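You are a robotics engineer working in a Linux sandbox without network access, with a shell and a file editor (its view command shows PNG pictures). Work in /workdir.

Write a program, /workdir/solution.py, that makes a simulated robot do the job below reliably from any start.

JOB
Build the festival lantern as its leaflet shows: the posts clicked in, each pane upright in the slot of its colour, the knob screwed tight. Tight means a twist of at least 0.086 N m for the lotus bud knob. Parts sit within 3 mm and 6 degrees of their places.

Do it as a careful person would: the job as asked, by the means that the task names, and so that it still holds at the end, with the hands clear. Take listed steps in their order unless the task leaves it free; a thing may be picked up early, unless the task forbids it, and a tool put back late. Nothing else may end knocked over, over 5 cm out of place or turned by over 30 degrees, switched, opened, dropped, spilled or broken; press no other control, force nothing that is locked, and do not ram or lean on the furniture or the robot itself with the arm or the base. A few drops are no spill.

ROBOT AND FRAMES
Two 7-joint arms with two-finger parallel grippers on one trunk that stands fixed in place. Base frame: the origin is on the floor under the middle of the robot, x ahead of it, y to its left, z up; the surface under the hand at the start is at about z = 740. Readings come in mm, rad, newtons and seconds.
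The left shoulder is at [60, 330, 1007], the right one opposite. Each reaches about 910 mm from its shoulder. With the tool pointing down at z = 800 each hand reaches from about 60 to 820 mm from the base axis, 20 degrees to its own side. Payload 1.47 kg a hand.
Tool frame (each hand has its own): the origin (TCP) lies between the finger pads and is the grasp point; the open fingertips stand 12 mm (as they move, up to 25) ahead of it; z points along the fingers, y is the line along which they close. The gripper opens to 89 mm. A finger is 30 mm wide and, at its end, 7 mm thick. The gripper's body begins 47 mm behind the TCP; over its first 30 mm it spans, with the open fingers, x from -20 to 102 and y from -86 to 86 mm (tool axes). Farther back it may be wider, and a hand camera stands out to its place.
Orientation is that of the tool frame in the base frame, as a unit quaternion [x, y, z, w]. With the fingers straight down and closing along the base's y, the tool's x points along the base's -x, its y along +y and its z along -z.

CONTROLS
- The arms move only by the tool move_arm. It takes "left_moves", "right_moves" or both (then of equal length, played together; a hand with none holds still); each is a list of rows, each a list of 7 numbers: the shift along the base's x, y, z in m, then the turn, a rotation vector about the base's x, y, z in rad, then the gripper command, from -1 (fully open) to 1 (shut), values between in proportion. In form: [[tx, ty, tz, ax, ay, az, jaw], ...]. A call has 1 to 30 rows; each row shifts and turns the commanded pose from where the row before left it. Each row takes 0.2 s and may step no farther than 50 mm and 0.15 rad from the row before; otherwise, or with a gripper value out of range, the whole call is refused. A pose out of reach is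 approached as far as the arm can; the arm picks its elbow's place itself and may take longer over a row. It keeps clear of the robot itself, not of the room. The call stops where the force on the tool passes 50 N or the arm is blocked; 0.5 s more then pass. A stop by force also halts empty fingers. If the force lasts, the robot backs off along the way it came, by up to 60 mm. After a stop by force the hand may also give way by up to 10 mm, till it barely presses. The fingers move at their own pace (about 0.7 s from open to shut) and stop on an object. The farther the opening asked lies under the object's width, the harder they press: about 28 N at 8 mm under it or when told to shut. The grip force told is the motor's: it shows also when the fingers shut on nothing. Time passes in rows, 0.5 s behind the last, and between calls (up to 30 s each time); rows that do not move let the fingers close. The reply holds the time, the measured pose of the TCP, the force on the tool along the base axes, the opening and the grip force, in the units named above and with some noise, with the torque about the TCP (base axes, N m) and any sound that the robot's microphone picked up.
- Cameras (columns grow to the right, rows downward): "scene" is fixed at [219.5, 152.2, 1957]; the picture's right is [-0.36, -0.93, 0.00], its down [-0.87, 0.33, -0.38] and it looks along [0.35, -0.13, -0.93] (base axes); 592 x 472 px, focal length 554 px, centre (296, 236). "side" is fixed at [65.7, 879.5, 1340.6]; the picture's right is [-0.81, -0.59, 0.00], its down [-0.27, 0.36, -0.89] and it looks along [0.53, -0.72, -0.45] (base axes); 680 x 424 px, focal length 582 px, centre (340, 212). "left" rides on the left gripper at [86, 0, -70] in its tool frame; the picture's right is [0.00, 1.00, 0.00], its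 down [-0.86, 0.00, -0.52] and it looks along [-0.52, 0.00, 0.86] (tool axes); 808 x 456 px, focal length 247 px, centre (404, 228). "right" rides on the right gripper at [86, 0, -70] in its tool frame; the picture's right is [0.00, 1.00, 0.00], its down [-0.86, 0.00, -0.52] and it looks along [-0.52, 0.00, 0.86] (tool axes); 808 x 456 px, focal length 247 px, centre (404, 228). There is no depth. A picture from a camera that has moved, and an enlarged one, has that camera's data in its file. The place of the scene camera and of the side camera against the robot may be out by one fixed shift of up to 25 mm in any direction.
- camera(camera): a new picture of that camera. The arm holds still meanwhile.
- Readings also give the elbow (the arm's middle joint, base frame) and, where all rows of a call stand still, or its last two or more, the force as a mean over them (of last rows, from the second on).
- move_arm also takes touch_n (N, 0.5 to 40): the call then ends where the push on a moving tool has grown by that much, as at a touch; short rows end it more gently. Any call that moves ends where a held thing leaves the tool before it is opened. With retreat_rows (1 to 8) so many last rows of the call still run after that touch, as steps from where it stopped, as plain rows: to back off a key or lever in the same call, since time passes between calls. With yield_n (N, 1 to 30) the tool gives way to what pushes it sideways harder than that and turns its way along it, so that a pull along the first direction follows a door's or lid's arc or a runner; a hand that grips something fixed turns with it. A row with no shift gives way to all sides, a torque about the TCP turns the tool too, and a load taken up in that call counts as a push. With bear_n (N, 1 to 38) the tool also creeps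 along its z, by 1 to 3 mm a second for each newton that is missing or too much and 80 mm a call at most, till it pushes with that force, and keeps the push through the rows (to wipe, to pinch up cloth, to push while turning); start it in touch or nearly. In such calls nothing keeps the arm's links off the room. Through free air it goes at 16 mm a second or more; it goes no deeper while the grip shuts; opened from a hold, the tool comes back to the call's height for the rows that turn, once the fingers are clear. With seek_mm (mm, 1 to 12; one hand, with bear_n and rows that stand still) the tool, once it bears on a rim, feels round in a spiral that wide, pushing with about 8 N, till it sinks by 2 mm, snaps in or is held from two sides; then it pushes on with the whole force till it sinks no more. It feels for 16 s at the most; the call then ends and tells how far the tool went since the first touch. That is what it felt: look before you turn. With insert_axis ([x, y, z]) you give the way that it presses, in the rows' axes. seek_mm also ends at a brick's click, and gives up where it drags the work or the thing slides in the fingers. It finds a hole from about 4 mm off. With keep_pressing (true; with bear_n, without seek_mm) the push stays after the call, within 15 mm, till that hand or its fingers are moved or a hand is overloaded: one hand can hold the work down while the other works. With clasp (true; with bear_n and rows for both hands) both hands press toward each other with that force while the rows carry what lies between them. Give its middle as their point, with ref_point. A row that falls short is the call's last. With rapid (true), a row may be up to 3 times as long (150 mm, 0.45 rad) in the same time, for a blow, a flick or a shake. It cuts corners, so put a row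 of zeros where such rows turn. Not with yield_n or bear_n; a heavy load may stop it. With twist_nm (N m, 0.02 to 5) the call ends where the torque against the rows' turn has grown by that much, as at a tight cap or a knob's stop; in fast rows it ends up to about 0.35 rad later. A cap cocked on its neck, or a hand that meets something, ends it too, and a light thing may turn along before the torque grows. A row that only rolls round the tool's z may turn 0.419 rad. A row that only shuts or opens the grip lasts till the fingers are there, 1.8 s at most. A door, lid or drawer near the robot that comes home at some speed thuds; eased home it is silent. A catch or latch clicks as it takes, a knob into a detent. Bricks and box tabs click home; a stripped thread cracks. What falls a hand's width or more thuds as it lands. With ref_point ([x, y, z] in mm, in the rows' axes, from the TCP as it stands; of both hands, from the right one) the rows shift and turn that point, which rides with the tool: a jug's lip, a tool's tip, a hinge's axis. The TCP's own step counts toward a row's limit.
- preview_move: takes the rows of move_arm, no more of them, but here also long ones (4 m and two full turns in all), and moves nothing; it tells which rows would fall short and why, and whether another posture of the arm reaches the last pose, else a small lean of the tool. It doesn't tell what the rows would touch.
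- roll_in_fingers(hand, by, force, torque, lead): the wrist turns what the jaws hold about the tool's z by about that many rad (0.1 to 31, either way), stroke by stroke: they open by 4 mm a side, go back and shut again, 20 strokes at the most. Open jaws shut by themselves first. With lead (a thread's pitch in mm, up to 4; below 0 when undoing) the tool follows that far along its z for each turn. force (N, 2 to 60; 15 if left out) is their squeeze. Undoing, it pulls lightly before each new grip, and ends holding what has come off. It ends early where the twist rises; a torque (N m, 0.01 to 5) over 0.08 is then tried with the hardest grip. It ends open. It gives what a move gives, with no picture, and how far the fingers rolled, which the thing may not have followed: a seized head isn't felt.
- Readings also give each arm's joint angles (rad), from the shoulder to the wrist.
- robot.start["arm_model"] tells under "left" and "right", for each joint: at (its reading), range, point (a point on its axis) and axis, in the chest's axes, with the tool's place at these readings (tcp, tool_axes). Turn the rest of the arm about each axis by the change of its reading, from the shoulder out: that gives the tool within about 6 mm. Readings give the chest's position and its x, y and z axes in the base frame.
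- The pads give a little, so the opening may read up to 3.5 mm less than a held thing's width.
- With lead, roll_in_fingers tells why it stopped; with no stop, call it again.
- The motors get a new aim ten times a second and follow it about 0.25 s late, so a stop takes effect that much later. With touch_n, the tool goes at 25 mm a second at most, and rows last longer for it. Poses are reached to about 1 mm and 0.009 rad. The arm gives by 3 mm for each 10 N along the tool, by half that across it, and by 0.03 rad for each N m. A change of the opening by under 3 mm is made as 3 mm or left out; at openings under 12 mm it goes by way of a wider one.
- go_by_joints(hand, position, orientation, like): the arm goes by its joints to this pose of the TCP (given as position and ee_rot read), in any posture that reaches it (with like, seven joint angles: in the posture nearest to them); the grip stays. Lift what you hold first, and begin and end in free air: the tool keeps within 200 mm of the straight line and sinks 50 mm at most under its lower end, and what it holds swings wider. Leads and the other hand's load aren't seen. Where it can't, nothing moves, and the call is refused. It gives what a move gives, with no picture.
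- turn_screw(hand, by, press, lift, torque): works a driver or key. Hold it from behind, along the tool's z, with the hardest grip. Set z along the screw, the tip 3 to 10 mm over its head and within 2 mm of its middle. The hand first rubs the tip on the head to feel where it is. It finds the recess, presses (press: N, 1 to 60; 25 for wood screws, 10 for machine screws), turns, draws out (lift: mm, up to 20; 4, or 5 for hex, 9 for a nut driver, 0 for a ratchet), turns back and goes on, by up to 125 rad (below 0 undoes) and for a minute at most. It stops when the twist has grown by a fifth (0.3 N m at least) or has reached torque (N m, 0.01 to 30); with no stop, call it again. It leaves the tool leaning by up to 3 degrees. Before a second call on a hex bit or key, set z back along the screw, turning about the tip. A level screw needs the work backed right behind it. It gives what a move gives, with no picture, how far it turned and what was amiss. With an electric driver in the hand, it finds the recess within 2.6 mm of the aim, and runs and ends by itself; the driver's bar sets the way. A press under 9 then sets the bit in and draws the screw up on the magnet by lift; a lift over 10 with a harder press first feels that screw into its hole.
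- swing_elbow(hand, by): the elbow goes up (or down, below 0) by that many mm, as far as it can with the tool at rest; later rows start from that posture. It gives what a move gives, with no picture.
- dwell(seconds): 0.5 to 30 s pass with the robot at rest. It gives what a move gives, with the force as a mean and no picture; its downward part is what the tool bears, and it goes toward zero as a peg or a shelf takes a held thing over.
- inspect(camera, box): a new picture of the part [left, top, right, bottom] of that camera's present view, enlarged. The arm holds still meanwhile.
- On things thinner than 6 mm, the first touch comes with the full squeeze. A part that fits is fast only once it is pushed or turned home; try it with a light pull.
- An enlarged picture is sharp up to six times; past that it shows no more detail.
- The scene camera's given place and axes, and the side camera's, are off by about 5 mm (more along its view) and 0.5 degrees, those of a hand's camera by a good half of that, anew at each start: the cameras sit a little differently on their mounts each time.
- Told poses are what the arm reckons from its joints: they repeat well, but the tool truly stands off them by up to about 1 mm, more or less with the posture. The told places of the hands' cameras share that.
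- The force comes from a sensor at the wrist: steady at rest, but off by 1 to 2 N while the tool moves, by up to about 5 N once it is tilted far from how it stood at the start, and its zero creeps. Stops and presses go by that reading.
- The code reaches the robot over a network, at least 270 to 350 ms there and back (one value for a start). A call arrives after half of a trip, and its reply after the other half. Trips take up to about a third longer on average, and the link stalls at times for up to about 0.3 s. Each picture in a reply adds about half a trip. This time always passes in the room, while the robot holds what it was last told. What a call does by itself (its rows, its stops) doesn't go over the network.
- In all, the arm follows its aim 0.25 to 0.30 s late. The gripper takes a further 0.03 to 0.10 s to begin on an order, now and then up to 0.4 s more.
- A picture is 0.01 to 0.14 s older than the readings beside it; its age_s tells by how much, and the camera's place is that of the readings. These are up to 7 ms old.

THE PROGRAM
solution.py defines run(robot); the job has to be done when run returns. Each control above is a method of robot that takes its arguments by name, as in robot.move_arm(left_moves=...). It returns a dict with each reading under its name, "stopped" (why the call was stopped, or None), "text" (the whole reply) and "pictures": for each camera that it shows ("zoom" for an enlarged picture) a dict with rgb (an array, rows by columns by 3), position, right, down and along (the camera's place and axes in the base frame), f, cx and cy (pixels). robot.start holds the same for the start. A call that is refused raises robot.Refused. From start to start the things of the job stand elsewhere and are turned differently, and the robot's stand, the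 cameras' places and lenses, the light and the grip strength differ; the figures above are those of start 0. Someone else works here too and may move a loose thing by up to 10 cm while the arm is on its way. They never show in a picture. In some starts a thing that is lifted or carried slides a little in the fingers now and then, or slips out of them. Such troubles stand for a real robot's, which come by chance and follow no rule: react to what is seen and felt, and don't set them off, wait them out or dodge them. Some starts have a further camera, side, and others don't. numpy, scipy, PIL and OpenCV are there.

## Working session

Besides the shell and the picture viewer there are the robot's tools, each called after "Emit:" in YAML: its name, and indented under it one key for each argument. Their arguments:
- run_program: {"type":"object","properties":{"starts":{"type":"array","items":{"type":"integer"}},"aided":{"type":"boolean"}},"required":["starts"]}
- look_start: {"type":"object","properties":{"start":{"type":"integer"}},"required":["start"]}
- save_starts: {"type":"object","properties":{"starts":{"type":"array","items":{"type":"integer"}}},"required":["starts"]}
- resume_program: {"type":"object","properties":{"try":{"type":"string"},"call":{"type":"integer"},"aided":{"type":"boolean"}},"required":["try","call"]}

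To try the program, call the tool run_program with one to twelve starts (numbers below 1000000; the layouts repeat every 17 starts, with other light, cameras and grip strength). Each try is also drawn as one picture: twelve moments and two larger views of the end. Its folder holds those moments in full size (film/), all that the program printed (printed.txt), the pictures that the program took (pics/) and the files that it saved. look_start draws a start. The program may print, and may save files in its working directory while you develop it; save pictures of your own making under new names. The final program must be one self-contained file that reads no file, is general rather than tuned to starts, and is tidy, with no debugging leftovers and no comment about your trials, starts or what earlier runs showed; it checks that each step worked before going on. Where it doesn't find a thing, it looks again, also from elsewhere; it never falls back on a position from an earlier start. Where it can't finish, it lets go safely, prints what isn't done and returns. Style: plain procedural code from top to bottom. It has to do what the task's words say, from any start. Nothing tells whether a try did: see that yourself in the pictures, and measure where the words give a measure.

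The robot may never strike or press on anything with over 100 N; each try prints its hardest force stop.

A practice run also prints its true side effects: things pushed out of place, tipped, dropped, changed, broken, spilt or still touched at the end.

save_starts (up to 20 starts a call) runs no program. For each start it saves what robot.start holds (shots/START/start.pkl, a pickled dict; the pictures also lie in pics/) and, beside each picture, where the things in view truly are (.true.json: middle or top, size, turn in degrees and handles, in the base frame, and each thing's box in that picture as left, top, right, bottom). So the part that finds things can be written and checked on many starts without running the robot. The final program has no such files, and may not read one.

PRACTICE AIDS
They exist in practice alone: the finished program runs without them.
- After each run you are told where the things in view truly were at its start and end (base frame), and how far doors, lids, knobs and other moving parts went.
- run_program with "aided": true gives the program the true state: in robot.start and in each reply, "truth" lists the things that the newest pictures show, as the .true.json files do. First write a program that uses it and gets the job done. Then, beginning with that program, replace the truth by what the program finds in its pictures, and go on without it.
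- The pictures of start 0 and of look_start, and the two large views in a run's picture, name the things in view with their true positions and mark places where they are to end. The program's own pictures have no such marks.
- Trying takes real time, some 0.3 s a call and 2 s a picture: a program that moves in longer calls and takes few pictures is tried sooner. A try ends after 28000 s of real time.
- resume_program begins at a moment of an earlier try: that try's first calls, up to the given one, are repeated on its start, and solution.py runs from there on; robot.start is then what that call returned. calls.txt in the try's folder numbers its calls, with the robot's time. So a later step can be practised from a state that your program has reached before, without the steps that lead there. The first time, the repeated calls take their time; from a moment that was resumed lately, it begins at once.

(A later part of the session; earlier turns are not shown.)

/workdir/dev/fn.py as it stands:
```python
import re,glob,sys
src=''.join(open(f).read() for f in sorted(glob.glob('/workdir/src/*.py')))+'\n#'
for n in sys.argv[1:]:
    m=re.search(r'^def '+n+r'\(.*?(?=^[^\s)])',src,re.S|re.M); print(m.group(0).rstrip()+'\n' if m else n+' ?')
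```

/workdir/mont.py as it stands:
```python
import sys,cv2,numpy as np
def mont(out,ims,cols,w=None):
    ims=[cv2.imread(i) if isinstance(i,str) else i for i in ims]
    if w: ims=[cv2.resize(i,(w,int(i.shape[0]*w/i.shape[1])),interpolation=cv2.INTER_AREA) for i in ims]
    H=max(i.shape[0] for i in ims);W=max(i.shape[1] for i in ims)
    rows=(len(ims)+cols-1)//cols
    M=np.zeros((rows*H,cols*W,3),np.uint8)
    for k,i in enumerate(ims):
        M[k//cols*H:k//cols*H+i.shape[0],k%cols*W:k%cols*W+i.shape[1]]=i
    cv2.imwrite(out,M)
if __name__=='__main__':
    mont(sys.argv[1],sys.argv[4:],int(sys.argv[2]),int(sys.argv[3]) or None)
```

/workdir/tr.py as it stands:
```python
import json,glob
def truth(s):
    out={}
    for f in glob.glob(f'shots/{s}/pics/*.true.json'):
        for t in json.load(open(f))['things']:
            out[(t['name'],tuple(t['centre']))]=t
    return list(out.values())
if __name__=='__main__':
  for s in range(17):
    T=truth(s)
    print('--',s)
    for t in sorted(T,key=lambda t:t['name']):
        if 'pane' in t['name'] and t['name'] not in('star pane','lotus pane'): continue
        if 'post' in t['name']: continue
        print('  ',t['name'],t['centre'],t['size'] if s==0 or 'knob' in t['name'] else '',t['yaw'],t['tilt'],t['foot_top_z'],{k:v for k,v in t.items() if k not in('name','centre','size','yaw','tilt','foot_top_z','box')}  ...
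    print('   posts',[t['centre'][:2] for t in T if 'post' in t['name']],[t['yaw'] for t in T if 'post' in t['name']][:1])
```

```bash
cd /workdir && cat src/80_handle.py
```

```text
# ---------------------------------------------------------------- taking things

def find_again(root, hand, view):
    """Fits a loose thing in a close view; if it is not there, looks for it round about."""
    if view is not None:
        there = settle_on(root, view, [root["pose"]], 10, 0.08)
        if there and evidence(firm_family(root), [view])[0] > 0.75 or settle_anyhow(root, view):
            return True
    for camera in (hand, *fixed_cameras()):
        if find(root, photo(camera), middle_of(root), 150):
            return True
    for member in family(root):
        member["lost"] = True
    return False


def look_at(thing, hand):
    """Measures a thing from the hand that waits by it. False if it is no longer about there."""
    root, before = root_of(thing), middle_of(thing)
    view = photo(hand, room_round([thing], 20 if root is thing else 45))
    if thing["host"] in HANDS:
        return view is not None and fit_held(thing, [view, photo(thing["host"])], [], 2)
    if view and is_askew(thing):
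        fit([view], [afloat(thing, 1.5)])
    elif not find_again(root, hand, view) or view is None:
        return False
    if norm(middle_of(thing) - before) > 12:
        return False
    for rider in riders(root["name"]):
        if rider["kind"] == thing["kind"] and norm(rider["pose"][0] - thing["pose"][0]) < 45:
            find_lean(rider, [view])
    if root is not thing:
        fit([view], [in_holder(thing)], (3, 2, 1.5, 1.0, 0.7))
    elif thing["kind"] == "pane" and not is_askew(thing):
        tell_top(thing, [view])
    if not borne_out([thing], [view]):
        thing.update(host=None, lost=True)
    level_out(root)
    return not thing["lost"]


def centred(pose, thing, grip):
    """A thing's pose in the tool frame after the fingers have shut on it."""
    point = carry(pose, carry(grip["pose"], vec(0, 0, 12)))
    closing = pose[1] @ grip["pose"][1][:, 1]
    if thing["kind"] in ("pane", "base"):
        rotation = align(closing, vec(0, 1, 0))
    else:
        rotation = align(pose[1][:, 2], unit(pose[1][:, 2] * (1, 0, 1)))
    return shifted(pivoted(pose, rotation, point), -point[1] * vec(0, 1, 0))


def let_go(hand, opening):
    """Opens the fingers and draws them back."""
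    for thing in riders(hand):
        thing["host"] = None
    set_opening(hand, opening)
    return go(hand, backed(tool_pose(hand)))


def grasp(thing, hand, grip, angle):
    """Goes to a thing, looks at it and shuts the fingers on it. False if they hold nothing."""
    on_thing = compose((vec(0, 0, 0), spin(angle)), grip["pose"])
    STATE["opening"][hand] = grip["opening"]
    if not ((thing["host"] in HANDS or park(other_hand(hand)))
            and travel(hand, backed(compose(thing["pose"], on_thing)))
            and not thing["lost"] and look_at(thing, hand)):
        return False
    tool = compose(thing["pose"], on_thing)
    if off_goal(hand, backed(tool)) > 25 \
            or hand_gap(obstacles(hand, family(thing)), tool, grip["opening"]) < 0.7:
        return False
    free = force_on(hand)
    if go_exactly(hand, backed(tool, BACK - 5), 1.5) and go(hand, tool, touch_n=5) \
            and go_exactly(hand, tool, touch_n=5) and norm(force_on(hand) - free) < 4:
        set_opening(hand, max(grip["width"] - (5 if thing["kind"] == "drum" else 9), 0))
        if is_gripped(hand, grip):
            planned = thing["pose"][0], thing["pose"][1] @ spin(angle)
            in_hand = centred(compose(invert(tool_pose(hand)), planned), thing, grip)
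            thing.update({"host": hand, "lost": False, "grip": grip,
                          "in hand": (in_hand[0], in_hand[1] @ spin(-angle))})
            return True
    let_go(hand, grip["opening"])
    return False


def stays_put(root, hand):
    """Whether a hand's camera shows that a holder has not come up with what was drawn out of it."""
    view = photo(hand, room_round([root], 20))
    return view is None or settle_on(root, view, [root["pose"]], 5, 0.05) and matches(root, [view])


def draw_out(thing, holder, rise):
    """Draws the held thing up out of its seat. One that leans there would jam, so it is first
    righted by half."""
    hand, (foot, axes) = thing["host"], thing["pose"]
    free, heaviest = force_on(hand), 1.1 if thing["kind"] in ("roof", "frame") else 0.8
    if lean_of(thing) > 2 * DEG:
        righting = align(axes[:, 2], unit(axes[:, 2] + UP))
        go(hand, pivoted(tool_pose(hand), righting, foot), touch_n=6)
    return (go(hand, shifted(tool_pose(hand), rise * UP), touch_n=6)
            and ((free - force_on(hand))[2] < heaviest or stays_put(root_of(holder), hand)))


def pick_up(thing):
    """Draws the held thing out from under anything and up, till it and the hand are free."""
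    hand, width = thing["host"], thing["grip"]["width"]
    start, tree = STATE["aim"][hand], obstacles(hand, family(thing))
    shift = next((shift for shift in ways_out(thing) if not shift.any() or all(
        hand_gap(tree, shifted(start, share * shift + 2 * UP), width) > 2
        for share in (0.25, 0.5, 0.75, 1))), 0 * UP)
    load = skin_of([thing]) + shift
    rise = next((rise for rise in range(12, 200, 10) if load_gap(tree, load + rise * UP) > 8
                 and hand_gap(tree, shifted(start, shift + rise * UP), width) > 8), 200)
    poses = straight(start, shifted(start, shift + 2 * UP), 5) if shift.any() else []
    return play(hand, poses, touch_n=6) and go(hand, shifted(tool_pose(hand), rise * UP), touch_n=6)


def take(thing, hand, grip, angle):
    """Grasps a thing and draws it free. Where that fails, it is left as it was."""
    host, rise = thing["host"], rise_of(thing)
    if not grasp(thing, hand, grip, angle):
        return False
    start = STATE["aim"][hand]
    if not (draw_out(thing, THINGS[host], rise) if host else pick_up(thing)) \
            and thing["host"] == hand:
        play(hand, straight(STATE["aim"][hand], start, 5), touch_n=8)
        let_go(hand, grip["opening"])
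        thing.update(host=host, lost=host is None)
    return thing["host"] == hand


def fetch(thing):
    """Pinches a fallen thing anyhow and lays it where there is room. False without such a grip."""
    plan = plan_fetch(thing)
    if plan is None:
        return False
    thing["failures"].append(None)
    if take(thing, *plan, 0.0):
        lay_down(thing)
    return True


def shove(thing):
    """Pushes a fallen thing along with the shut fingers, to where it is easier to take."""
    plan = plan_shove(thing)
    if plan is None:
        return
    hand, tool, shift = plan
    STATE["opening"][hand] = 0
    if not (park(other_hand(hand)) and travel(hand, backed(tool))):
        return
    if go_exactly(hand, backed(tool, 15)) and go(hand, tool, touch_n=4):
        play(hand, straight(STATE["aim"][hand], shifted(STATE["aim"][hand], shift), 5), touch_n=4)
        set_pose(thing, shifted(thing["pose"], (tool_pose(hand)[0] - tool[0]) * (0.8, 0.8, 0)))
    go(hand, backed(tool_pose(hand)))
    thing["lost"] = True


def pass_over(thing, station):
    """Passes the held thing from hand to hand till it is in a grip that serves at a station."""
    tried = []
    for _ in range(5):
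        giver, held, plan = thing["host"], thing["grip"], plan_passing(thing, station, tried)
        if plan is None:
            return False
        (meeting, grip, angle), taker = plan, other_hand(giver)
        tried.append(meeting)
        if park(taker) and travel(giver, meeting) and thing["host"] == giver \
                and grasp(thing, taker, grip, angle):
            let_go(giver, held["opening"])
            park(giver)
        if thing["host"] not in HANDS:
            return False
        if thing["host"] == taker and grip["places"] and abs(grip["tilt"]) <= station["steepest"]:
            return True
    return False


def lay_down(thing):
    """Lowers the held thing onto a free part of the table, turned so that it has least far to
    fall, and lets go."""
    hand, shape, ranked = thing["host"], thing["shape"], []
    park(other_hand(hand))
    for spot in free_spots(hand, thing):
        for lean, roll in grid((0, 0.3, 0.6, 0.9), span(2.4, 0.4)):
            axes = tool_axes(heading(spot - shoulder(hand)[:2]), lean) @ spin(roll)
            pose = compose((0 * UP, axes), thing["in hand"])
            tips, body = table_gaps((TABLE * UP, axes), STATE[hand + "_width"])
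            low = min(carry(pose, shape["skin"])[:, 2].min(), tips, body - 10)
            x, y, z = carry(pose, shape["middle"])
            fall = TABLE + z - low - carry(at_rest(thing, pose), shape["middle"])[2]
            ranked.append((fall + 2 * abs(roll) + 4 * lean,
                           (vec(*spot, TABLE + 25) - (x, y, low), axes)))
    bumps = len(STATE["bumps"])
    for _, tool in sorted(ranked, key=lambda pair: pair[0]):
        easy = postures(hand, [tool, backed(tool)])[1].max() < 0.9
        if thing["host"] != hand or len(STATE["bumps"]) > bumps + 2 or easy and travel(hand, tool):
            break
    if thing["host"] == hand:
        aim = STATE["aim"][hand]
        play(hand, straight(aim, (vec(*aim[0][:2], TABLE + 10), aim[1]), 10), touch_n=3)
        let_go(hand, min(thing["grip"]["opening"] + 10, OPEN))
    thing["lost"] = True


# ---------------------------------------------------------------- watching a joint

def height_over(thing, station):
    return thing["pose"][0][2] - seat_pose(station)[0][2]


def joint_of(station):
    """Points that enclose the place where a thing meets its seat."""
    reach = (-station["size"], station["size"])
    return seat_pose(station)[0] + grid(reach, reach, (-8, 8)) + station["mouth"] * UP


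def watch(hand, thing, station):
    """Takes the free hand to where its camera best shows the held thing go into its seat.

    The holding hand's camera can't tell well how the thing lies between the pads."""
    seat, held = seat_pose(station)[0], tool_pose(thing["host"])
    cloud, height = obstacles(hand).data, height_over(thing, station)
    tree = cKDTree(np.vstack([cloud, cloud - height * UP, cloud + BACK * UP]))
    skin = skin_of([thing])
    skin = np.r_[skin[thinned(len(skin), 30)], joint_of(station) + height * UP]
    lens, others, ranked = lens_of(hand), known_things(family(thing)), []
    for pose, awkward in viewpoints(hand, seat, tree, (230, 320), (930, 1020, 1110), (0.45, 0.85)):
        view = lens_at(lens, pose)
        seen = in_sight(view, np.r_[skin, skin - height * UP], others).reshape(2, -1).mean(1)
        ray = middle_of(thing) - height * UP - view["told"][0]
        merit = seen[0] * (0.3 + seen[1]) * (0.4 + abs(unit(ray) @ held[1][:, 1]))
        if seen[0] > 0.4:
            tried = sum(norm(pose[0] - spot) < 120 for spot in station["poor views"])
            ranked.append((norm(ray) / 1500 + 0.4 * awkward + 0.5 * tried - merit, pose))
    return go_and_look(hand, ranked, tree)


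def in_fingers(thing, give):
    """A held thing, free to slide and turn on the pads, as fit takes it."""
    twist = 3 if thing["kind"] in ("frame", "roof") else 1
    return thing, pivot_of(thing), freedom(give * vec(1.5, 0.3, 1.5), give * vec(0.5, 2.5, twist),
                                           tool_pose(thing["host"])[1])


def find_twist(thing, views):
    """Turns a six-sided thing that is held by its hub as the views show it best."""
    if thing["shape"]["fold"] == 6:
        turns = np.outer(span(30 * DEG, DEG), thing["pose"][1][:, 2])
        scores = sum(sweep(thing, view, np.zeros((1, 3)), turns, 2.0, 150, 250) for view in views)
        set_pose(thing, pivoted(thing["pose"], turn(turns[scores.argmax()]), pivot_of(thing)))


def fit_held(thing, views, roots, sideways):
    """Fits a held thing along with things on the table. False if the views don't bear it out.

    The last so many views show it from the side; only they can tell if it slid in the fingers."""
    start, fits = thing["pose"], []
    for slid in (False, True) if sideways else (False,):
        set_pose(thing, start)
        if slid:
            find_twist(thing, views)
            search(thing, views[-sideways:], 28, 0.6)
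        fit(views, [in_fingers(thing, 1.0 if sideways else 0.1)]
            + [resting(root, 2.0) for root in roots])
        fits.append((merit_of(thing, views) - 0.03 * slid, [view["error"] for view in views],
                     [member["pose"] for member in (thing, *roots)]))
    _, errors, poses = max(fits, key=lambda row: row[0])
    for view, error in zip(views, errors):
        view["error"] = error
    for member, pose in zip((thing, *roots), poses):
        set_pose(member, pose)
    if not matches(thing, views):
        set_pose(thing, start)
        return False
    sunk = start[0][2] - thing["pose"][0][2]
    common = sum(TABLE - root["pose"][0][2] for root in roots)
    set_pose(thing, shifted(thing["pose"], (sunk if abs(sunk - common) < 1.2 else common) * UP))
    thing["in hand"] = compose(invert(tool_pose(thing["host"])), thing["pose"])
    return True


def look_at_joint(thing, station, watchers):
    """Measures the held thing and what it goes into, in the same pictures. False if either is
    not as it should be."""
    hand, root = thing["host"], root_of(THINGS[station["host"]])
    own = [view for view in (photo(hand), photo(hand, joint_of(station))) if view]
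    across = [photo(camera, np.r_[room_round([thing], 35), joint_of(station)])
              for camera in watchers]
    views = own + [view for view in across if view]
    set_pose(root, at_rest(root, root["pose"]))
    start = root["pose"]
    held = fit_held(thing, views, [root], len(views) - len(own))
    if watchers and not matches(root, views):
        set_pose(root, start)
        search(root, views, 8, 0.05)
        held = fit_held(thing, views, [root], len(views) - len(own))
    pose, stands = root["pose"], matches(root, views)
    if not stands:
        stands = find_again(root, hand, None) and norm(root["pose"][0] - pose[0]) < 1.5
        if stands:
            set_pose(root, pose)
    level_out(root)
    return held and stands


def matches(thing, views):
    """Whether each view that shows enough of a thing has its edges where they should be."""
    found = [evidence(firm_family(thing), [view]) for view in views]
    return all(count < 40 or edges > 0.6 for edges, _, count in found)


# ---------------------------------------------------------------- joining things

def tool_over(thing, station, angle, height):
    """The tool's pose that has the held thing so high over its seat."""
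    position, axes = seat_pose(station)
    return compose((position + height * UP, axes @ spin(angle)), invert(thing["in hand"]))


def off_line(thing, station, goal):
    """How far aside the held thing's joint is from where it would be with the tool at the goal."""
    joint = seat_pose(station)[0] + (height_over(thing, station) + station["foot"]) * UP
    change = compose(goal, invert(tool_pose(thing["host"])))
    twist = abs(turn_of(change[1])[2]) * station["size"] if thing["shape"]["fold"] else 0
    return norm((carry(change, joint) - joint)[:2]) + 0.5 * twist


def enter(thing, station, angle, aside, free):
    """Eases the held thing into the mouth of its seat in small steps, each of which also
    corrects it sideways. False if it meets the rim."""
    hand, entry, height = thing["host"], station["entry"], height_over(thing, station)
    for step in range(20):
        goal = shifted(tool_over(thing, station, angle, height), aside)
        waiting = 0.6 < height - entry < 3.2 and step < 10 and off_line(thing, station, goal) > 0.35
        down = 0.3 if waiting else min(2.0, max(1.3, height - entry - 2.5))
        go(hand, shifted(eased(hand, goal), -down * UP))
        if thing["host"] != hand:
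            return False
        height = height_over(thing, station)
        if height < max(entry - 3, station["short"]) or (force_on(hand) - free)[2] > 2.5:
            break
    return height < max(entry - 2, station["short"])


def lower(thing, station):
    """Lowers the held thing till it meets something, and harder if it sticks on the way in.
    False if it does not get to its seat."""
    hand = thing["host"]
    for push in (3, 5, 8):
        drop, aim = height_over(thing, station) + 8, STATE["aim"][hand]
        play(hand, straight(aim, shifted(aim, -drop * UP), 2.0), touch_n=push)
        if thing["host"] != hand or height_over(thing, station) < station["short"]:
            return thing["host"] == hand
    return False


def insert(thing, station, angle):
    """Brings the held thing down from over its seat and in. Where it meets the rim, it is
    lifted and tried a little aside, best the way that the rim pushed it."""
    hand, aside = thing["host"], 0 * UP
    go_exactly(hand, tool_over(thing, station, angle, height_over(thing, station)), 1.5)
    free = force_on(hand)
    if not (go(hand, tool_over(thing, station, angle, station["entry"] + 7), touch_n=5)
            and thing["host"] == hand and look_at_joint(thing, station, [])):
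        return False
    for guess in ring_of(1.0, 0, 5)[[0, 2, 4, 1, 3]]:
        if enter(thing, station, angle, aside, free):
            return lower(thing, station)
        push = (force_on(hand) - free) * (1, 1, 0)
        aside = aside + 0.8 * unit(push) if norm(push) > 1 else seat_pose(station)[1] @ guess
        go(hand, shifted(tool_pose(hand), 4 * UP))
        if thing["host"] != hand or norm(force_on(hand) - free) > 3:
            break
    return False


def join(thing, station, angle, watchers):
    """Measures the held thing over its seat and lowers it in. The knob goes only a little way
    down its stud, so it is looked at once more."""
    seat = seat_pose(station)[0]
    if not (look_at_joint(thing, station, watchers) and norm(seat_pose(station)[0] - seat) < 12
            and insert(thing, station, angle)):
        return False
    return thing["kind"] != "knob" or (look_at_joint(thing, station, watchers)
                                       and height_over(thing, station) < station["short"])


def put(thing, station, angle):
    """Carries the held thing to a station and lowers it in. It is still held when this ends."""
    hand = thing["host"]
    for _ in range(3):
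        grip = dict(thing["grip"], pose=invert(thing["in hand"]))
        cost, better = best_stance(hand, obstacles(hand, family(thing), parked=True), thing,
                                   seat_pose(station), station["rise"], grip)
        angle = better if cost < math.inf else angle
        if not (park(other_hand(hand)) and thing["host"] == hand
                and travel(hand, tool_over(thing, station, angle, station["rise"]))
                and thing["host"] == hand):
            return False
        if station["host"] is None:
            return lower(thing, station)
        watcher = other_hand(hand)
        watchers = [watcher] if watch(watcher, thing, station) else fixed_cameras()
        if thing["host"] == hand and join(thing, station, angle, watchers):
            return True
        if thing["host"] != hand:
            return False
        station["poor views"].append(tool_pose(watcher)[0])
        go(hand, shifted(tool_pose(hand),
                         max(station["rise"] - height_over(thing, station), 0) * UP))
        if thing["host"] != hand or THINGS[station["host"]]["lost"]:
            return False
    return False


def press(post, _station):
    """Pushes the held post straight down, a little harder each time, till it clicks."""
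    hand = post["host"]
    (position, axes), aim, free = tool_pose(hand), STATE["aim"][hand], force_on(hand)[2]
    clicked = False
    for _ in range(25):
        push = force_on(hand)[2] - free
        if clicked or push > 45.5 or post["host"] != hand:
            break
        down = min(4.0, (47 - push) / 1.5)
        moved = go(hand, (vec(*position[:2], tool_pose(hand)[0][2] - down), axes))
        clicked = "snap" in STATE["text"] or "click" in STATE["text"]
        if not moved:
            return clicked
    play(hand, straight(STATE["aim"][hand], (vec(*aim[0][:2], tool_pose(hand)[0][2]), aim[1])))
    return clicked


def check_seat(thing, station):
    """Whether the hands' cameras show a thing at a station, where one of the hands just had it."""
    hands = sorted(HANDS, key=lambda hand: norm(tool_pose(hand)[0] - middle_of(thing)))
    views = [view for view in (photo(hand, room_round([thing], 45)) for hand in hands) if view]
    return fit_seated(thing, station, views)


def turn_knob(knob, hand, by, **options):
    """Rolls the knob along its thread by so many rad, or till it resists; then True."""
    note(STATE["robot"].roll_in_fingers(hand=hand, by=by, force=15, torque=TWIST if by > 0 else 1,
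                                        **options))
    STATE["aim"][hand] = tool_pose(hand)
    knob["turned"] = max(knob["turned"] + STATE["fingers rolled"], 0.0)
    return "torque asked" in str(STATE["stopped"])


def centre_on(knob, hand, height):
    """Sets the open hand true to the knob, so high over its foot."""
    axes = tool_pose(hand)[1]
    go_exactly(hand, (knob["pose"][0] + height * UP, align(axes[:, 2], -UP) @ axes), touch_n=5)


def ease_wrist(hand):
    """Rolls the tool back from the end of the wrist's range, where turning the knob leaves it."""
    (position, axes), wrist = STATE["aim"][hand], STATE[hand + "_joint angles"][6]
    rolls = np.linspace(0, SIDE[hand] * (wrist - np.clip(wrist, -1.5, 1.5)), 14)
    play(hand, [(position, axes @ spin(roll)) for roll in rolls])


def screw(knob, station):
    """Turns the held knob down its thread till it is tight on the roof. After a short first
    stroke the hand lets go and sets itself true to the knob."""
    hand, home = knob["host"], False
    by, height = 0.8, tool_pose(hand)[0][2] - knob["pose"][0][2]
    for _ in range(9):
        tight = turn_knob(knob, hand, by, lead=math.copysign(1, by)) and by > 0
        set_opening(hand, knob["grip"]["opening"])
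        there = check_seat(knob, station)
        home = there and tight and height_over(knob, station) < 2
        if home or not there:
            break
        by = -min(by / 2, 7) if tight else 20
        centre_on(knob, hand, height)
    ease_wrist(hand)
    return home


def roof_stays(hand):
    """Whether a hand that has pulled at the knob sees the roof still in its seat."""
    roof, view, fits = THINGS["roof"], photo(hand), []
    seat, axes = seat_pose(roof["station"])[0], roof["pose"][1]
    for height in (0, 3, 6):
        set_pose(roof, (seat + height * UP, axes))
        search(roof, [view], 5, 30 * DEG)
        fit([view], [afloat(roof, 3.0)])
        fits.append((evidence([roof], [view])[0], height_over(roof, roof["station"])))
    set_pose(roof, (seat, axes))
    return max(fits)[1] < 2.5


def unscrew(knob, station):
    """Turns the held knob up its thread and lifts it off. False if the hand is left without it.
    A pull may lift roof and frame too, so the hand pulls only on the last turn."""
    hand, grip = knob["host"], knob["grip"]
    squeeze, height = STATE["opening"][hand], tool_pose(hand)[0][2] - knob["pose"][0][2]
    for _ in range(12):
        if knob["turned"] > 6:
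            turn_knob(knob, hand, -min(knob["turned"] - 4, 20))
        else:
            turn_knob(knob, hand, -10, lead=-1)
        if is_gripped(hand, grip):
            knob.update(host=hand, lost=False)
            STATE["opening"][hand] = squeeze
            over = shifted(tool_pose(hand), station["rise"] * UP)
            if roof_stays(hand) and go(hand, over, touch_n=6):
                return knob["host"] == hand
            lower(knob, station)
        set_opening(hand, grip["opening"])
        if not check_seat(knob, station):
            return False
        centre_on(knob, hand, height)
    return False


def stand_free(pane, hand):
    """Opens the fingers round a pane, at first only a little. It has play in its slot and may
    tip; then it is taken again and set down a little to the other side."""
    home, aside = tool_pose(hand), 0.0
    across = home[1][:, 1]
    for tries_left in range(11, -1, -1):
        for opening in (10.5, 17):
            STATE["opening"][hand] = opening
            stand_still(hand, 6)
        views = [photo(hand, room_round([pane], 10))]
        find_lean(pane, views)
        fit(views, [in_holder(pane)])
        lean = pane["pose"][1][:, 2] @ across
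        if abs(lean) < 1.4 * DEG or not tries_left:
            break
        aside = np.clip(aside - math.copysign(0.3, lean), -0.6, 0.6)
        set_opening(hand, 0)
        for rise in (2.0, -0.3):
            go(hand, shifted(home, aside * across + rise * UP))


def is_at(thing, station):
    return not thing["lost"] and thing["station"] is station and thing["host"] == station["host"]


def sits_at(thing, station):
    """Whether a thing is known to sit right in a station's seat; a pane may yet lean there."""
    off = norm(thing["pose"][0] - seat_pose(station)[0])
    return is_at(thing, station) and (off < 4 if thing["kind"] == "pane"
                                      else off < 2.5 and lean_of(thing) < 4.5 * DEG)


def take_hold(thing, station):
    """Grasps a thing where it is, by a grip that suits its station. Gives the hand, or None."""
    here = make_station(None, thing["pose"], 0, 0, 0, steepest=station["steepest"])
    cost, *hop = best_hop(thing, here, here, {}, grips_of(thing["kind"]))
    if cost == math.inf:
        return None
    if grasp(thing, *hop[:3]):
        return hop[0]
    thing["failures"].append((hop[0], hop[1]["cost"]))
    return None


def release(thing, station, hand):
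    """Lets go of a thing at its station and checks with both cameras that it sits right."""
    thing.update(host=station["host"], station=station, lost=False)
    if thing["kind"] == "pane" and station["host"] == "base":
        stand_free(thing, hand)
    let_go(hand, max(thing["grip"]["opening"], STATE["opening"][hand]))
    if station["host"] is None:
        set_pose(thing, at_rest(thing, thing["pose"]))
        return look_at(thing, hand) and is_upright(thing["pose"]) == is_upright(station["seat"])
    return check_seat(thing, station) and sits_at(thing, station)


def straighten(pane):
    """Takes a pane that leans against a rail of its slot and sets it upright."""
    hand = take_hold(pane, pane["station"])
    if hand:
        foot, axes = pane["pose"]
        go_exactly(hand, pivoted(tool_pose(hand), align(axes[:, 2], UP), foot), touch_n=8)
        release(pane, pane["station"], hand)
```

```bash
cd /workdir && cat dev/log.py dev/x_cover.py dev/t23.py dev/t26.py dev/ed.py; python3 dev/fn.py fit_seated seat_pose make_station set_pose level_out look_over_panes search resting in_holder find_lean firm_family family root_of refresh
```

```text
# ======== dev tail: logging, overlays, checkpoints
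import pickle, zlib, base64, time as _time, traceback, os
np.set_printoptions(suppress=True, precision=1, linewidth=200)
_L = {'f': None, 'd': 0, 'n': 0, 'pic': 0, 'truth': {}, 'brings': 0, 'skip': 0}
CHECKPOINT = globals().get('CHECKPOINT')
def log(*a):
    _L['f'].write(' ' * _L['d'] + ' '.join(str(x) for x in a) + '\n'); _L['f'].flush()
def _nm(x):
    if isinstance(x, dict):
        if 'name' in x: return x['name']
        if 'camera' in x: return 'view:' + x['camera']
        if 'tilt' in x: return f"grip{x['tilt']}/{x['width']}"
        if 'host' in x: return f"@{x['host']}"
        return '{}'
    if isinstance(x, tuple) and len(x) == 2 and isinstance(x[1], np.ndarray) and x[1].shape == (3, 3): return str(x[0])
    if isinstance(x, (list, tuple)): return '[' + ' '.join(_nm(y) for y in x[:6]) + ']'
    if isinstance(x, float): return f'{x:.2f}'
    if callable(x): return x.__name__
    return str(x)[:40]
class Logged:
    def __init__(s, r): s.r = r; s.start = r.start; s.Refused = r.Refused
    def __getattr__(s, name):
        def call(**k):
            try: rep = getattr(s.r, name)(**k)
            except s.r.Refused as e:
                log('REFUSED', name, e); raise
            _L['n'] += 1
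            for t in rep.get('truth') or []: _L['truth'][t['name'] + (str(np.round(np.array(t['centre'][:2]) / 25)) if 'post' in t['name'] else '')] = t
            if name in ('camera', 'inspect'):
                STATE['truth'] = rep.get('truth'); return rep
            h = k.get('hand') or ('left' if 'left_moves' in k else 'right')
            opt = {a: b for a, b in k.items() if not a.endswith('_moves') and a not in ('hand', 'like', 'position', 'orientation')}
            extra = [l for l in rep['text'].split('\n') if not l.startswith(('left_', 'right_', 'time', 'chest', 'truth', 'left joints', 'right joints'))]
            log(f"#{_L['n']} t{rep['time']:.0f} {name if name != 'move_arm' else ''} {h[0]}{len(k.get(h + '_moves', []))}", opt or '', np.array(rep[h + '_position']), 'F', np.array(rep[h + '_contact_force']), 'T', (np.array(rep[h + '_torque']) * 1000).round().astype(int), 'w', rep[h + '_width'], rep[h + '_grasp_force'], rep['stopped'] or '', ' | '.join(extra)[:700])
            return rep
        return call
def _trace(name):
    f = globals()[name]
    def g(*a, **k):
        log('>', name, *[_nm(x) for x in a]); _L['d'] += 1; t0 = _time.process_time()
        try: r = f(*a, **k)
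        finally: _L['d'] -= 1
        dt = _time.process_time() - t0
        log('<', name, _nm(r), f'({dt:.0f}s)' if dt > 2 else ''); return r
    g.__name__ = name; globals()[name] = g
def _overlay(view, things):
    if not things: return np.zeros((9, 9, 3), np.uint8)
    im = np.clip(view['rgb'][:, :, ::-1], 0, 255).astype(np.uint8).copy()
    P, n = edges_in_sight(view, things, 500)
    for q in project(view, P): cv2.circle(im, tuple((q * 8).round().astype(int).tolist()), 6, (255, 255, 0), -1, cv2.LINE_AA, 3)
    return im
def _pose(t):
    p, a = t['pose']; return f"{t['name']} {p} yaw {heading(a[:, 0]) / DEG:.1f} z {a[:2, 2] / DEG}"
_fit = fit
_photo = photo
def photo(*a):
    v = _photo(*a)
    if v: v['call'] = _L['n']
    return v
def _snap(views, extra):
    st = {k: v for k, v in STATE.items() if k not in ('robot', 'first views', 'truth')}
    th = {n: {k: v for k, v in t.items() if k != 'shape'} for n, t in THINGS.items()}
    vs = [{k: x for k, x in v.items() if k not in ('rgb', 'maps')} for v in views]
    with open('snaps.bin', 'ab') as f: pickle.dump((_L['pic'] + 1, zlib.compress(pickle.dumps((st, th, vs, extra)))), f)
def fit(views, free, *a, **k):
    if _L.get('mute'): return _fit(views, free, *a, **k)
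    _snap(views, ([(t['name'], p, w) for t, p, w in free], a))
    before = [t['pose'] for t, _, _ in free]; r = _fit(views, free, *a, **k); ids = []
    for v in views:
        _L['pic'] += 1; ids.append(_L['pic'])
        if v['camera'] in HANDS or _L.get('all'):
            im = _overlay(v, [m for t, _, _ in free for m in family(t)]); cv2.putText(im, f"{_L['pic']} {v['camera']} #{_L['n']}", (5, 20), 0, .7, (0, 255, 255), 2)
            cv2.imwrite(f"f{_L['pic']:04d}.jpg", im, [1, 88])
    for (t, _, _), b in list(zip(free, before))[:2]:
        e = evidence([t], views)
        log('fit', ids, views[0]['camera'], _pose(t), 'moved', t['pose'][0] - b[0], f'{norm(turn_of(t["pose"][1] @ b[1].T)) / DEG:.1f}deg ev {e[0]:.2f} {e[1]:.2f} {e[2]}')
    return r
_sight = sight_base
def sight_base(c):
    _L['mute'] = 1; r = _sight(c); _L['mute'] = 0
    for v, seen, w in r: log('sight', c, _pose({'name': 'base', 'pose': compose(v['told'], seen)}))
    return r
_solve = solve_mounts
def solve_mounts(s):
    r = _solve(s); log('solved', _pose(THINGS['base']))
    for v, seen, w in s: log('  resid', v['camera'], _pose({'name': '', 'pose': compose(compose(v['told'], STATE['mounts'][v['camera']]), seen)}))
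    return r
def _save(tag):
    st = {k: v for k, v in STATE.items() if k not in ('robot', 'first views', 'truth')}
    st['first views'] = {c: dict(v, rgb=np.zeros(v['rgb'].shape, np.uint8), maps={}) for c, v in STATE['first views'].items()}
    th = {n: {k: v for k, v in t.items() if k != 'shape'} for n, t in THINGS.items()}
    open(f"ck{_L['n']}.bin", 'wb').write(zlib.compress(pickle.dumps((st, th, _L['n'], _L['brings'])), 9)); log('CHECKPOINT', _L['n'], tag)
def _step(name):
    f = globals()[name]
    def g(*a, **k):
        if _L['d']: return f(*a, **k)
        if _L['brings'] < _L['skip']:
            _L['brings'] += 1; return True
        _save(name + ' ' + ' '.join(_nm(x) for x in a[:1])); _L['brings'] += 1
        if _L['brings'] > globals().get('STOP_AFTER', 99) or a and _nm(a[0]) == globals().get('STOP_AT'): raise SystemExit
        t0 = STATE['time']; n0 = _L['n']; r = f(*a, **k)
        if not r or name != 'bring' and STATE['time'] - t0 > 260 or name == 'bring' and a[0]['kind'] != 'pane' and STATE['time'] - t0 > (290 if a[0]['kind'] == 'knob' else 130):
            print(name if name != 'bring' else '', *[_nm(x) for x in a[:1]], 'ok' if r else 'FAILED', f"#{n0}-{_L['n']} {STATE['time'] - t0:.0f}s", end='; ')
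        return r
    globals()[name] = g
for _n in 'make_room unwind fetch plan_fetch draw_out pick_up stays_put shove plan_shove survey find_lost calibrate read_colours bring slide_base stand_knob plan_move plan_slide take grasp look_at find_again find travel put look_at_joint watch insert enter straighten put_back lower press screw release stand_free set_panes_upright fit_seated find_seated let_go check_seat take_hold look_over_panes find_fallen find_rolled look_round pass_over plan_passing lay_down join unscrew panes_stand open_lantern drag'.split() + globals().get('MORE', []):
    if _n in globals(): _trace(_n)
for _n in ('survey', 'set_panes_upright', 'bring', 'slide_base', 'set_pane', 'panes_stand'): _step(_n)
_run = run; _stock = take_stock; _build = build
def build():
    try: return _build()
    except Exception: print(traceback.format_exc()[-700:]); log(traceback.format_exc()); raise
_ps = panes_stand
def panes_stand():
    r = _ps(); print('leans', [round(lean_of(p) / DEG, 1) for p in of_kind('pane')]); return r
def take_stock(robot):
    if not CHECKPOINT: return _stock(robot)
    st, th, n, b = pickle.loads(zlib.decompress(base64.b64decode(CHECKPOINT)))
    draw_shapes(); STATE.update(st); STATE['robot'] = robot; _L['n'] = n; _L['skip'] = b
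    for name, t in th.items(): THINGS[name] = dict({'stations': []}, **t, shape=SHAPES[t['kind']])
    globals()['go_by_joints'] = lambda *a, _g=go_by_joints: _L['brings'] < b or _g(*a)
def run(robot):
    _L['f'] = open('log.txt', 'w'); t0 = _time.process_time()
    try: _run(Logged(robot))
    except SystemExit: pass
    except Exception: print(traceback.format_exc()[-900:]); log(traceback.format_exc())
    for t in THINGS.values(): log('END', _pose(t), t['host'], t['lost'], t['colour'])
    for c, m in STATE['mounts'].items(): log('mount', c, m[0], turn_of(m[1]) / DEG)
    print(f"cpu {_time.process_time() - t0:.0f}s calls {_L['n']} time {STATE['time']:.0f}")

_first = {'spu': True, 'frame': True, 'roof': True, 'open': True, 'n': 2}
_spu = set_panes_upright
def set_panes_upright(slots):
    return _first.pop('spu', False) or _spu(slots)
_ol = open_lantern
def open_lantern():
    return _first.pop('open', False) or _ol()
_br = bring
def bring(thing, goals, *a):
    if thing['name'] == 'frame' and _first.pop('frame', False):
        thing['station'] = goals[0]; return True
    return _br(thing, goals, *a)
_ps2 = panes_stand
def panes_stand():
    _first['n'] -= 1
    return _first['n'] >= 0 or _ps2()
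def _build():
    _L['brings'] = _L['skip']
    return close_lantern({p['colour']: p['station'] for p in of_kind('pane')})
_ts = take_stock
def take_stock(robot):
    _ts(robot); STATE.setdefault('bumps', []); THINGS['knob'].setdefault('turned', 0.0)
_trace('roof_stays')
_ew = ease_wrist
def ease_wrist(hand):
    a = STATE[hand + '_joint angles'][6]; _ew(hand); print('wrist', hand, a, '->', STATE[hand + '_joint angles'][6])
# collect panes_stand cases
exec(open('/workdir/dev/off.py').read())
import re
os.makedirs('data/stand',exist_ok=True)
for d in sorted(glob.glob('runs/03[3-9]_*')):
    L=open(d+'/log.txt').read().split('\n'); k=0
    for i,l in enumerate(L):
        if l.strip().startswith('> panes_stand'):
            fid=next(int(re.search(r'fit \[(\d+)',m).group(1)) for m in L[i:] if 'fit [' in m)
            vs,_,_=snap(os.path.basename(d)+'/',fid) if False else (None,None,None)
            g=glob.glob; glob.glob=lambda p,g=g,d=d: ['/workdir/'+d] if p.endswith('*') and '/pics/' not in p else g(p)
            vs,_,_=snap('x',fid); glob.glob=g
            for v in vs: v['rgb']=cv2.imencode('.png',(v['rgb']/STATE['gains'].get(v['camera'],1)).round().astype(np.uint8))[1]; v.pop('maps')
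            th={n:{a:b for a,b in t.items() if a!='shape'} for n,t in THINGS.items()}
            pickle.dump((dict(STATE),th,vs,'base',None),open(f'data/stand/{os.path.basename(d)}_{k}.pkl','wb')); k+=1
            print(d,fid,len(vs))
exec(open('/workdir/dev/off.py').read())
rng=np.random.default_rng(5)
for f in sorted(glob.glob('data/stand/*'))[int(sys.argv[1])::2]:
    out=[]
    for k in range(2):
        base,views,_=case(f); look_round=lambda *a: views; p0=base['pose']
        for v in views: v['error']=ORIGIN
        if k: set_pose(base,(p0[0]+np.r_[rng.uniform(-4,4,2),0],spin(rng.uniform(-2,2)*DEG)@p0[1]))
        panes_stand(); out.append(''.join(str(round(lean_of(p)/DEG)) for p in of_kind('pane')))
    print(f[11:-4], *out)
def sub(f,a,b,n=1):
    f='/workdir/src/'+[x for x in __import__('os').listdir('/workdir/src') if x.startswith(f)][0] if '/' not in f else f
    s=open(f).read(); assert a in s,(f,a); assert n!=1 or s.count(a)==1,('many',f,a); open(f,'w').write(s.replace(a,b))
def func(f,name,text):
    """replace a top-level def"""
    import re
    f='/workdir/src/'+[x for x in __import__('os').listdir('/workdir/src') if x.startswith(f)][0]
    s=open(f).read(); m=re.search(r'^def '+name+r'\(.*?(?=^\S(?<![)\]}])|\Z)',s[:],re.S|re.M)
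    i=s.index('\ndef '+name+'(')+1; j=re.compile(r'\n\n\n(?=\S|\Z)').search(s,i).end()
    open(f,'w').write(s[:i]+(text.strip('\n')+'\n\n\n' if text.strip() else '')+s[j:])
def fit_seated(thing, station, views):
    """Fits a thing that should be at a station, and what carries it. False if it is not there.
    The knob may be anywhere up its thread."""
    fold, fits = thing["shape"]["fold"], []
    turned = heading((seat_pose(station)[1].T @ thing["pose"][1])[:, 0])
    turned -= wrap(turned, 2 * math.pi / fold) if fold else 0
    for gap in (0, 2, 4, 6) if thing["kind"] == "knob" else (0,):
        set_pose(thing, compose(seat_pose(station), (gap * UP, spin(turned))))
        thing.update(host=station["host"], station=station, lost=False)
        find_lean(thing, views)
        thing["host"] = None
        fit(views, [resting(root_of(THINGS[station["host"]]), 2.0), in_holder(thing)])
        fits.append((evidence([thing], views)[0], thing["pose"]))
    set_pose(thing, max(fits, key=lambda pair: pair[0])[1])
    there = borne_out([thing], views)
    thing.update(host=station["host"] if there else None, lost=not there)
    if there:
        level_out(root_of(thing))
    return there

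def seat_pose(station):
    if station["host"] is None:
        return station["seat"]
    return compose(THINGS[station["host"]]["pose"], station["seat"])

def make_station(host, seat, entry, rise, size, short=1.5, foot=0.0, steepest=180):
    """A seat on a host. A part meets it at the height entry and is clear of all at rise. Its own
    mouth is foot over its origin; size is half the joint's width. A touch that comes short of the
    seat by less than short counts as being in. steepest limits the tilt of the grip."""
    return {"host": host, "seat": seat, "entry": entry, "rise": rise, "size": size, "foot": foot,
            "mouth": entry + foot, "short": short, "steepest": steepest, "poor views": []}

def set_pose(thing, pose):
    change = compose(pose, invert(thing["pose"]))
    for member in family(thing):
        position, axes = compose(change, member["pose"])
        member["pose"] = position, Rotation.from_matrix(axes).as_matrix()

def level_out(thing):
    """Sets a thing and its riders to the heights at which they must rest, if they are near them.
    The arm knows heights better than pictures tell them."""
    rest = seat_pose(thing["station"]) if thing["host"] else at_rest(thing, thing["pose"])
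    drop = thing["pose"][0][2] - rest[0][2]
    if abs(drop) < 1.5:
        set_pose(thing, shifted(thing["pose"], -drop * UP))
    for rider in riders(thing["name"]):
        level_out(rider)

def look_over_panes():
    """Measures from right above the open lantern how its panes lean. False if it can't."""
    base = THINGS["base"]
    hand = min(HANDS, key=lambda hand: norm(tool_pose(hand)[0] - base["pose"][0]))
    axes = tool_axes(heading(base["pose"][0] - shoulder(hand)), 0.54)
    STATE["opening"][hand] = OPEN
    if not (park(other_hand(hand))
            and travel(hand, (base["pose"][0] + 340 * UP - axes @ vec(86, 0, -70), axes))):
        return False
    mean_leans(of_kind("pane"), lambda: [photo(hand, room_round(family(base), 10))])
    return True

def search(thing, views, reach, swing):
    """Moves a thing to its best place within the reach and swing, and gives the score.

    A resting thing moves in the table's plane, a held one in that of the finger pads."""
    radius, fold, axes = thing["shape"]["radius"], thing["shape"]["fold"], LEVEL
    if thing["host"] in HANDS:
        axes = tool_pose(thing["host"])[1][:, [2, 0, 1]]
    elif is_upright(thing["pose"]):
        swing = min(swing, math.pi / fold) if fold else 0.0
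    finest = max(1.0, 0.7 * pixel_size(views[0], middle_of(thing)))
    while True:
        step = max(reach / 11, swing * radius / 28, finest)
        shifts = grid(span(reach, step), span(reach, step), [0]) @ axes.T
        turns = np.outer(span(swing, 2 * step / radius), axes[:, 2])
        scores = np.mean([sweep(thing, view, shifts, turns, step, 150, 250) for view in views], 0)
        row, column = np.unravel_index(scores.argmax(), scores.shape)
        set_pose(thing, shifted(pivoted(thing["pose"], turn(turns[row]), pivot_of(thing)),
                                shifts[column]))
        if step <= finest:
            return scores.max()
        reach, swing = min(reach, 2 * step), min(swing, 4 * step / radius)

def resting(thing, reach=6.0):
    """A thing that is free only to shift and turn on what it stands on, as fit takes it."""
    yaw = 0.01 if is_upright(thing["pose"]) and not thing["shape"]["fold"] else 8
    return thing, middle_of(thing), freedom([reach, reach, 0.3], [0.08, 0.08, yaw])

def in_holder(thing):
    """A part that stands in a hole or slot with some play, as fit takes it."""
    shifts, turns = {"pane": ([2.5, 0.7, 0.3], [1.5, 0.3, 1.2]),
                     "knob": ([1.5, 1.5, 2.0], [1.0, 1.0, 0.01]),
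                     }.get(thing["kind"], ([0.7, 0.7, 0.3], [2.0, 2.0, 0.01]))
    return thing, thing["pose"][0], freedom(shifts, turns, thing["pose"][1])

def find_lean(thing, views):
    """Leans a pane in its slot, or a post in its hole, as the views show it best."""
    foot, axes = seat_pose(thing["station"])
    if thing["kind"] == "pane":
        foot = foot + np.clip((thing["pose"][0] - foot) @ axes[:, 0], -9, 9) * axes[:, 0]
        axes = axes @ spin(0 if axes[:, 0] @ thing["pose"][1][:, 0] > 0 else math.pi)
        turns = np.outer(span(8 * DEG, 0.5 * DEG), axes[:, 0])
    elif thing["kind"] == "post" and evidence([thing], views)[0] < 0.7:
        turns = grid(span(8, 1), span(8, 1), [0]) * DEG
    else:
        return
    set_pose(thing, (foot, axes))
    scores = sum(sweep(thing, view, np.zeros((1, 3)), turns, 1.0, 200, 250) for view in views)
    set_pose(thing, (foot, turn(turns[scores.argmax()]) @ axes))

def firm_family(thing):
    """The same without the panes that it carries, for they may tip at any time."""
    return [member for member in family(thing) if member is thing or member["kind"] != "pane"]

def family(thing):
    """The thing with all that it carries."""
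    return [thing] + [member for rider in riders(thing["name"]) for member in family(rider)]

def root_of(thing):
    """The thing on the table that carries this one, or the thing itself."""
    return thing if thing["host"] not in THINGS else root_of(THINGS[thing["host"]])

def refresh(reach=5.0, least=5.0):
    """Checks in the scene camera that the loose things in sight still are where they were."""
    view = photo("scene")
    for thing in loose_things():
        if thing["lost"] or is_askew(thing) or share_in_sight(view, family(thing)) < 0.7:
            continue
        before = thing["pose"]
        if not settle_on(thing, view, [before], reach, 0.03):
            close = photo("scene", room_round(family(thing), 20))
            if not (close and settle_on(thing, close, [before], reach, 0.03)):
                find(thing, view, middle_of(thing), 140)
        if norm(thing["pose"][0] - before[0]) < least:
            set_pose(thing, before)
```

```bash
cd /workdir && python3 dev/fn.py draw_shapes grips_of best_hop find_twist | cut -c1-140; ls data/stand; ls runs | tail -8; cat dev/off.py
```

```text
def draw_shapes():
    """Draws every shape and packs it into arrays."""
    draw_base()
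    draw_small_parts()
    draw_top()
    draw_holders()
    for shape in SHAPES.values():
        most = max(len(planes) for planes in shape["solids"])
        solids = np.array([np.resize(planes, (most, 4)) for planes in shape["solids"]])
        dots = np.vstack(shape["dots"])
        cells = np.c_[dots[:, :3] / 3, dots[:, 3:6]].round()
        dots = dots[np.unique(cells, axis=0, return_index=True)[1]]
        for planes in solids:
            dots = dots[((dots[:, :3] + dots[:, 3:6]) @ planes[:, :3].T + planes[:, 3]).max(1) > 0]
        spacing = max(3, np.ptp(dots[:, :3], axis=0).max() / 50)
        skin = dots[np.unique((dots[:, :3] / spacing).round(), axis=0, return_index=True)[1], :3]
        middle = (skin.min(0) + skin.max(0)) / 2
        shape.update(solids=solids, dots=np.random.default_rng(0).permutation(dots), skin=skin,
                     edges=np.vstack(shape["edges"]), rods=np.reshape(shape["rods"], (-1, 5)),
                     middle=middle, radius=norm(skin - middle).max() + 2,
                     reaches=[norm(np.cross(skin - middle, axis)).max() for axis in LEVEL])

def grips_of(kind):
    """The ways to hold a kind of thing, in its own frame, the surest first."""
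    grips = []
    if kind == "base":
        for tilt in (0, 30, -30, 45, -45):
            lowest = PLATE + 3 + 15 * math.sin(abs(tilt) * DEG)
            point = carry(SLOTS[0], vec(0, 0, lowest - PLATE))
            grips.append(make_grip(point, 120, tilt, 0, 0, 14.8, abs(tilt) / 100))
    elif kind == "pane":
        for tilt in (0, 15, -15, 30, -30):
            grips.append(make_grip(vec(0, 0, 106), 0, tilt, 17, 0, 5, abs(tilt) / 40))
        grips.append(dict(make_grip(vec(0, 0, 109), 0, 0, 8, 0, 5, 0.9), opening=12.3))
        for tilt, deep in ((20, 15), (35, 15), (50, 15), (65, 12)):
            grips.append(make_grip(vec(0, 0, 98), 90, tilt, deep, 0, 59, 0.6 + tilt / 100))
        for tilt in (1, -1, 15, -15, 30, -30, 45, -45):
            grips.append(make_grip(vec(0, np.sign(tilt) * 1.5, 96), 90, tilt, 0,
                                   np.sign(tilt) * 15, 59, 3 + abs(tilt) / 50))
    elif kind == "knob":
        grips.append(make_grip(20 * UP, 0, 0, 16, 0, 26.6, 0))
        for k, tilt in enumerate(KNOB_TILTS):
            lean = abs(90 - abs(tilt)) * DEG
            deep = 11.1 / (math.sin(lean) + math.cos(lean))
            aside = np.sign(tilt * (90 - abs(tilt))) * (15 - deep)
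            grips.append(make_grip(18.4 * UP, 0, tilt, deep, aside, 26.6, 0.1 + 0.03 * k))
    else:
        yaws = (0, 20, 40) if SHAPES[kind]["fold"] else (0,)
        for width, height, lowest, depths, aside, cost, tilts in ROUND_GRIPS[kind]:
            for tilt, yaw, deep in itertools.product(tilts, yaws, depths):
                if tilt < 40 and deep < depths[0]:
                    continue
                deep = min(deep, width / 2 - 1.5) if tilt == 90 else deep
                floor = lowest + deep * math.cos(tilt * DEG) + (15 + aside) * math.sin(tilt * DEG)
                grips.append(make_grip(max(height, floor) * UP, yaw, tilt, deep, aside, width,
                                       cost + 0.15 * tilts.index(tilt) + 5 / deep))
    return sorted(grips, key=lambda grip: grip["cost"])

def best_hop(thing, start, end, known, grips):
    """The cheapest hand and grip that serve at two stations: (cost, hand, grip, turn, turn)."""
    best = (math.inf,)
    for (g, grip), hand in itertools.product(enumerate(grips), HANDS):
        cost, turns = grip["cost"] + 0.8 * thing["failures"].count((hand, grip["cost"])), []
        for station in (start, end):
            key = id(station), hand, g
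            if cost >= best[0] or abs(grip["tilt"]) > station["steepest"]:
                break
            if hand not in known:
                known[hand] = obstacles(hand, family(thing), parked=True)
            if key not in known:
                known[key] = best_stance(hand, known[hand], thing, seat_pose(station),
                                         station["rise"], grip)
            cost += known[key][0]
            turns.append(known[key][1])
        if len(turns) == 2 and cost < best[0]:
            best = cost, hand, grip, *turns
    return best

def find_twist(thing, views):
    """Turns a six-sided thing that is held by its hub as the views show it best."""
    if thing["shape"]["fold"] == 6:
        turns = np.outer(span(30 * DEG, DEG), thing["pose"][1][:, 2])
        scores = sum(sweep(thing, view, np.zeros((1, 3)), turns, 2.0, 150, 250) for view in views)
        set_pose(thing, pivoted(thing["pose"], turn(turns[scores.argmax()]), pivot_of(thing)))

031_start10_0.pkl
031_start11_0.pkl
031_start13_0.pkl
031_start14_0.pkl
031_start3_0.pkl
031_start5_0.pkl
031_start8_0.pkl
032_start3_0.pkl
032_start3_1.pkl
032_start3_2.pkl
033_start3_0.pkl
033_start3_1.pkl
033_start3_2.pkl
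033_start3_3.pkl
033_start3_4.pkl
034_start1_0.pkl
034_start1_1.pkl
034_start1_2.pkl
034_start1_3.pkl
035_start3_0.pkl
039_start72
039_start73
039_start74
040_start3
041_start3
042_start3
043_start3
044_start3
# offline helpers
import glob,pickle,sys,time,json,os
sys.path.insert(0,'/workdir'); os.chdir('/workdir')
exec(''.join(open(f).read() for f in sorted(glob.glob('/workdir/src/*.py'))))
from mont import mont
from tr import truth
np.set_printoptions(suppress=True,precision=2,linewidth=170)
draw_shapes()
def init(d):
    STATE.clear(); THINGS.clear(); STATE.update({k:v for k,v in d.items() if k!='pictures'})
    read_arm_model(d)
    STATE['gains']={}; STATE['mounts']={c:ORIGIN for c in d['pictures']}
    STATE['first views']={c:make_view(c,p) for c,p in d['pictures'].items()}
def overlay(view,things,k=1):
    im=np.clip(view['rgb'][:,:,::-1],0,255).astype(np.uint8).copy()
    if k!=1: im=cv2.resize(im,None,fx=k,fy=k,interpolation=cv2.INTER_CUBIC)
    if not things: return im
    P,n=edges_in_sight(view,things,3000)
    for q in (project(view,P)+.5)*k-.5: cv2.circle(im,tuple((q*8).round().astype(int).tolist()),5,(255,255,0),-1,cv2.LINE_AA,3)
    return im
class Still:
    """a robot that stands parked; zooms are cut from saved tiles"""
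    def __init__(s,d):
        s.start=d; s.d=d
        for t in d['tiles']: t['rgb']=cv2.imdecode(t['rgb'],1)
    def camera(s,camera): return {'pictures':{camera:s.d['pictures'][camera]}}
    def inspect(s,camera,box):
        p=dict(s.d['pictures'][camera]); H,W=p['rgb'].shape[:2]; k=min(W/(box[2]-box[0]),H/(box[3]-box[1]))
        z=dict(p,f=p['f']*k,cx=(p['cx']-box[0])*k,cy=(p['cy']-box[1])*k); size=(round((box[2]-box[0])*k),round((box[3]-box[1])*k)); out=np.zeros((size[1],size[0],3),np.uint8)
        for t in [p]+(s.d['tiles'] if camera=='scene' else []):
            a=z['f']/t['f']; M=np.array([[a,0,z['cx']-.5-a*(t['cx']-.5)],[0,a,z['cy']-.5-a*(t['cy']-.5)]])
            cv2.warpAffine(t['rgb'],M,size,out,cv2.INTER_LINEAR,cv2.BORDER_TRANSPARENT)
        z['rgb']=out; return {'pictures':{'zoom':z}}
import zlib
def snap(run,fid):
    """state just before fit number fid of a run -> views, free, args"""
    d=glob.glob(f'/workdir/runs/{run}*')[0]; f=open(d+'/snaps.bin','rb')
    while True:
        k,b=pickle.load(f)
        if k>fid: break
        last=b
        if k==fid: break
    st,th,vs,(free,a)=pickle.loads(zlib.decompress(last)); STATE.clear(); STATE.update(st); THINGS.clear()
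    for n,t in th.items(): THINGS[n]=dict(t,shape=SHAPES[t['name'].split()[0]])
    for v in vs:
        js=[(abs(int(os.path.basename(j).split('_')[0])-v['call']*1.03),j) for j in glob.glob(d+'/pics/*.json') if (lambda c:abs(c['f']-v['f'])<.06 and norm(vec(*c['position'])-v['told'][0])<.11 and abs(c['cx']-.5-v['centre'][0])<.11)(json.load(open(j)))]
        p=min(js)[1][:-4]+'png'; v['rgb']=cv2.imread(p)[:,:,::-1].astype(np.float32)*STATE['gains'].get(v['camera'],1); v['maps']={}
    return vs,[(THINGS[n],p,w) for n,p,w in free],a
def case(f):
    st,th,vs,name,found=pickle.load(open(f,'rb')); STATE.clear(); STATE.update(st); THINGS.clear()
    for n,t in th.items(): THINGS[n]=dict(t,shape=SHAPES[t['kind'] if t['kind']!='gone' else t['name'].split()[0]])
    for v in vs: v['rgb']=cv2.imdecode(v['rgb'],1).astype(np.float32)*STATE['gains'].get(v['camera'],1); v['maps']={}
    return THINGS[name],vs,found
```

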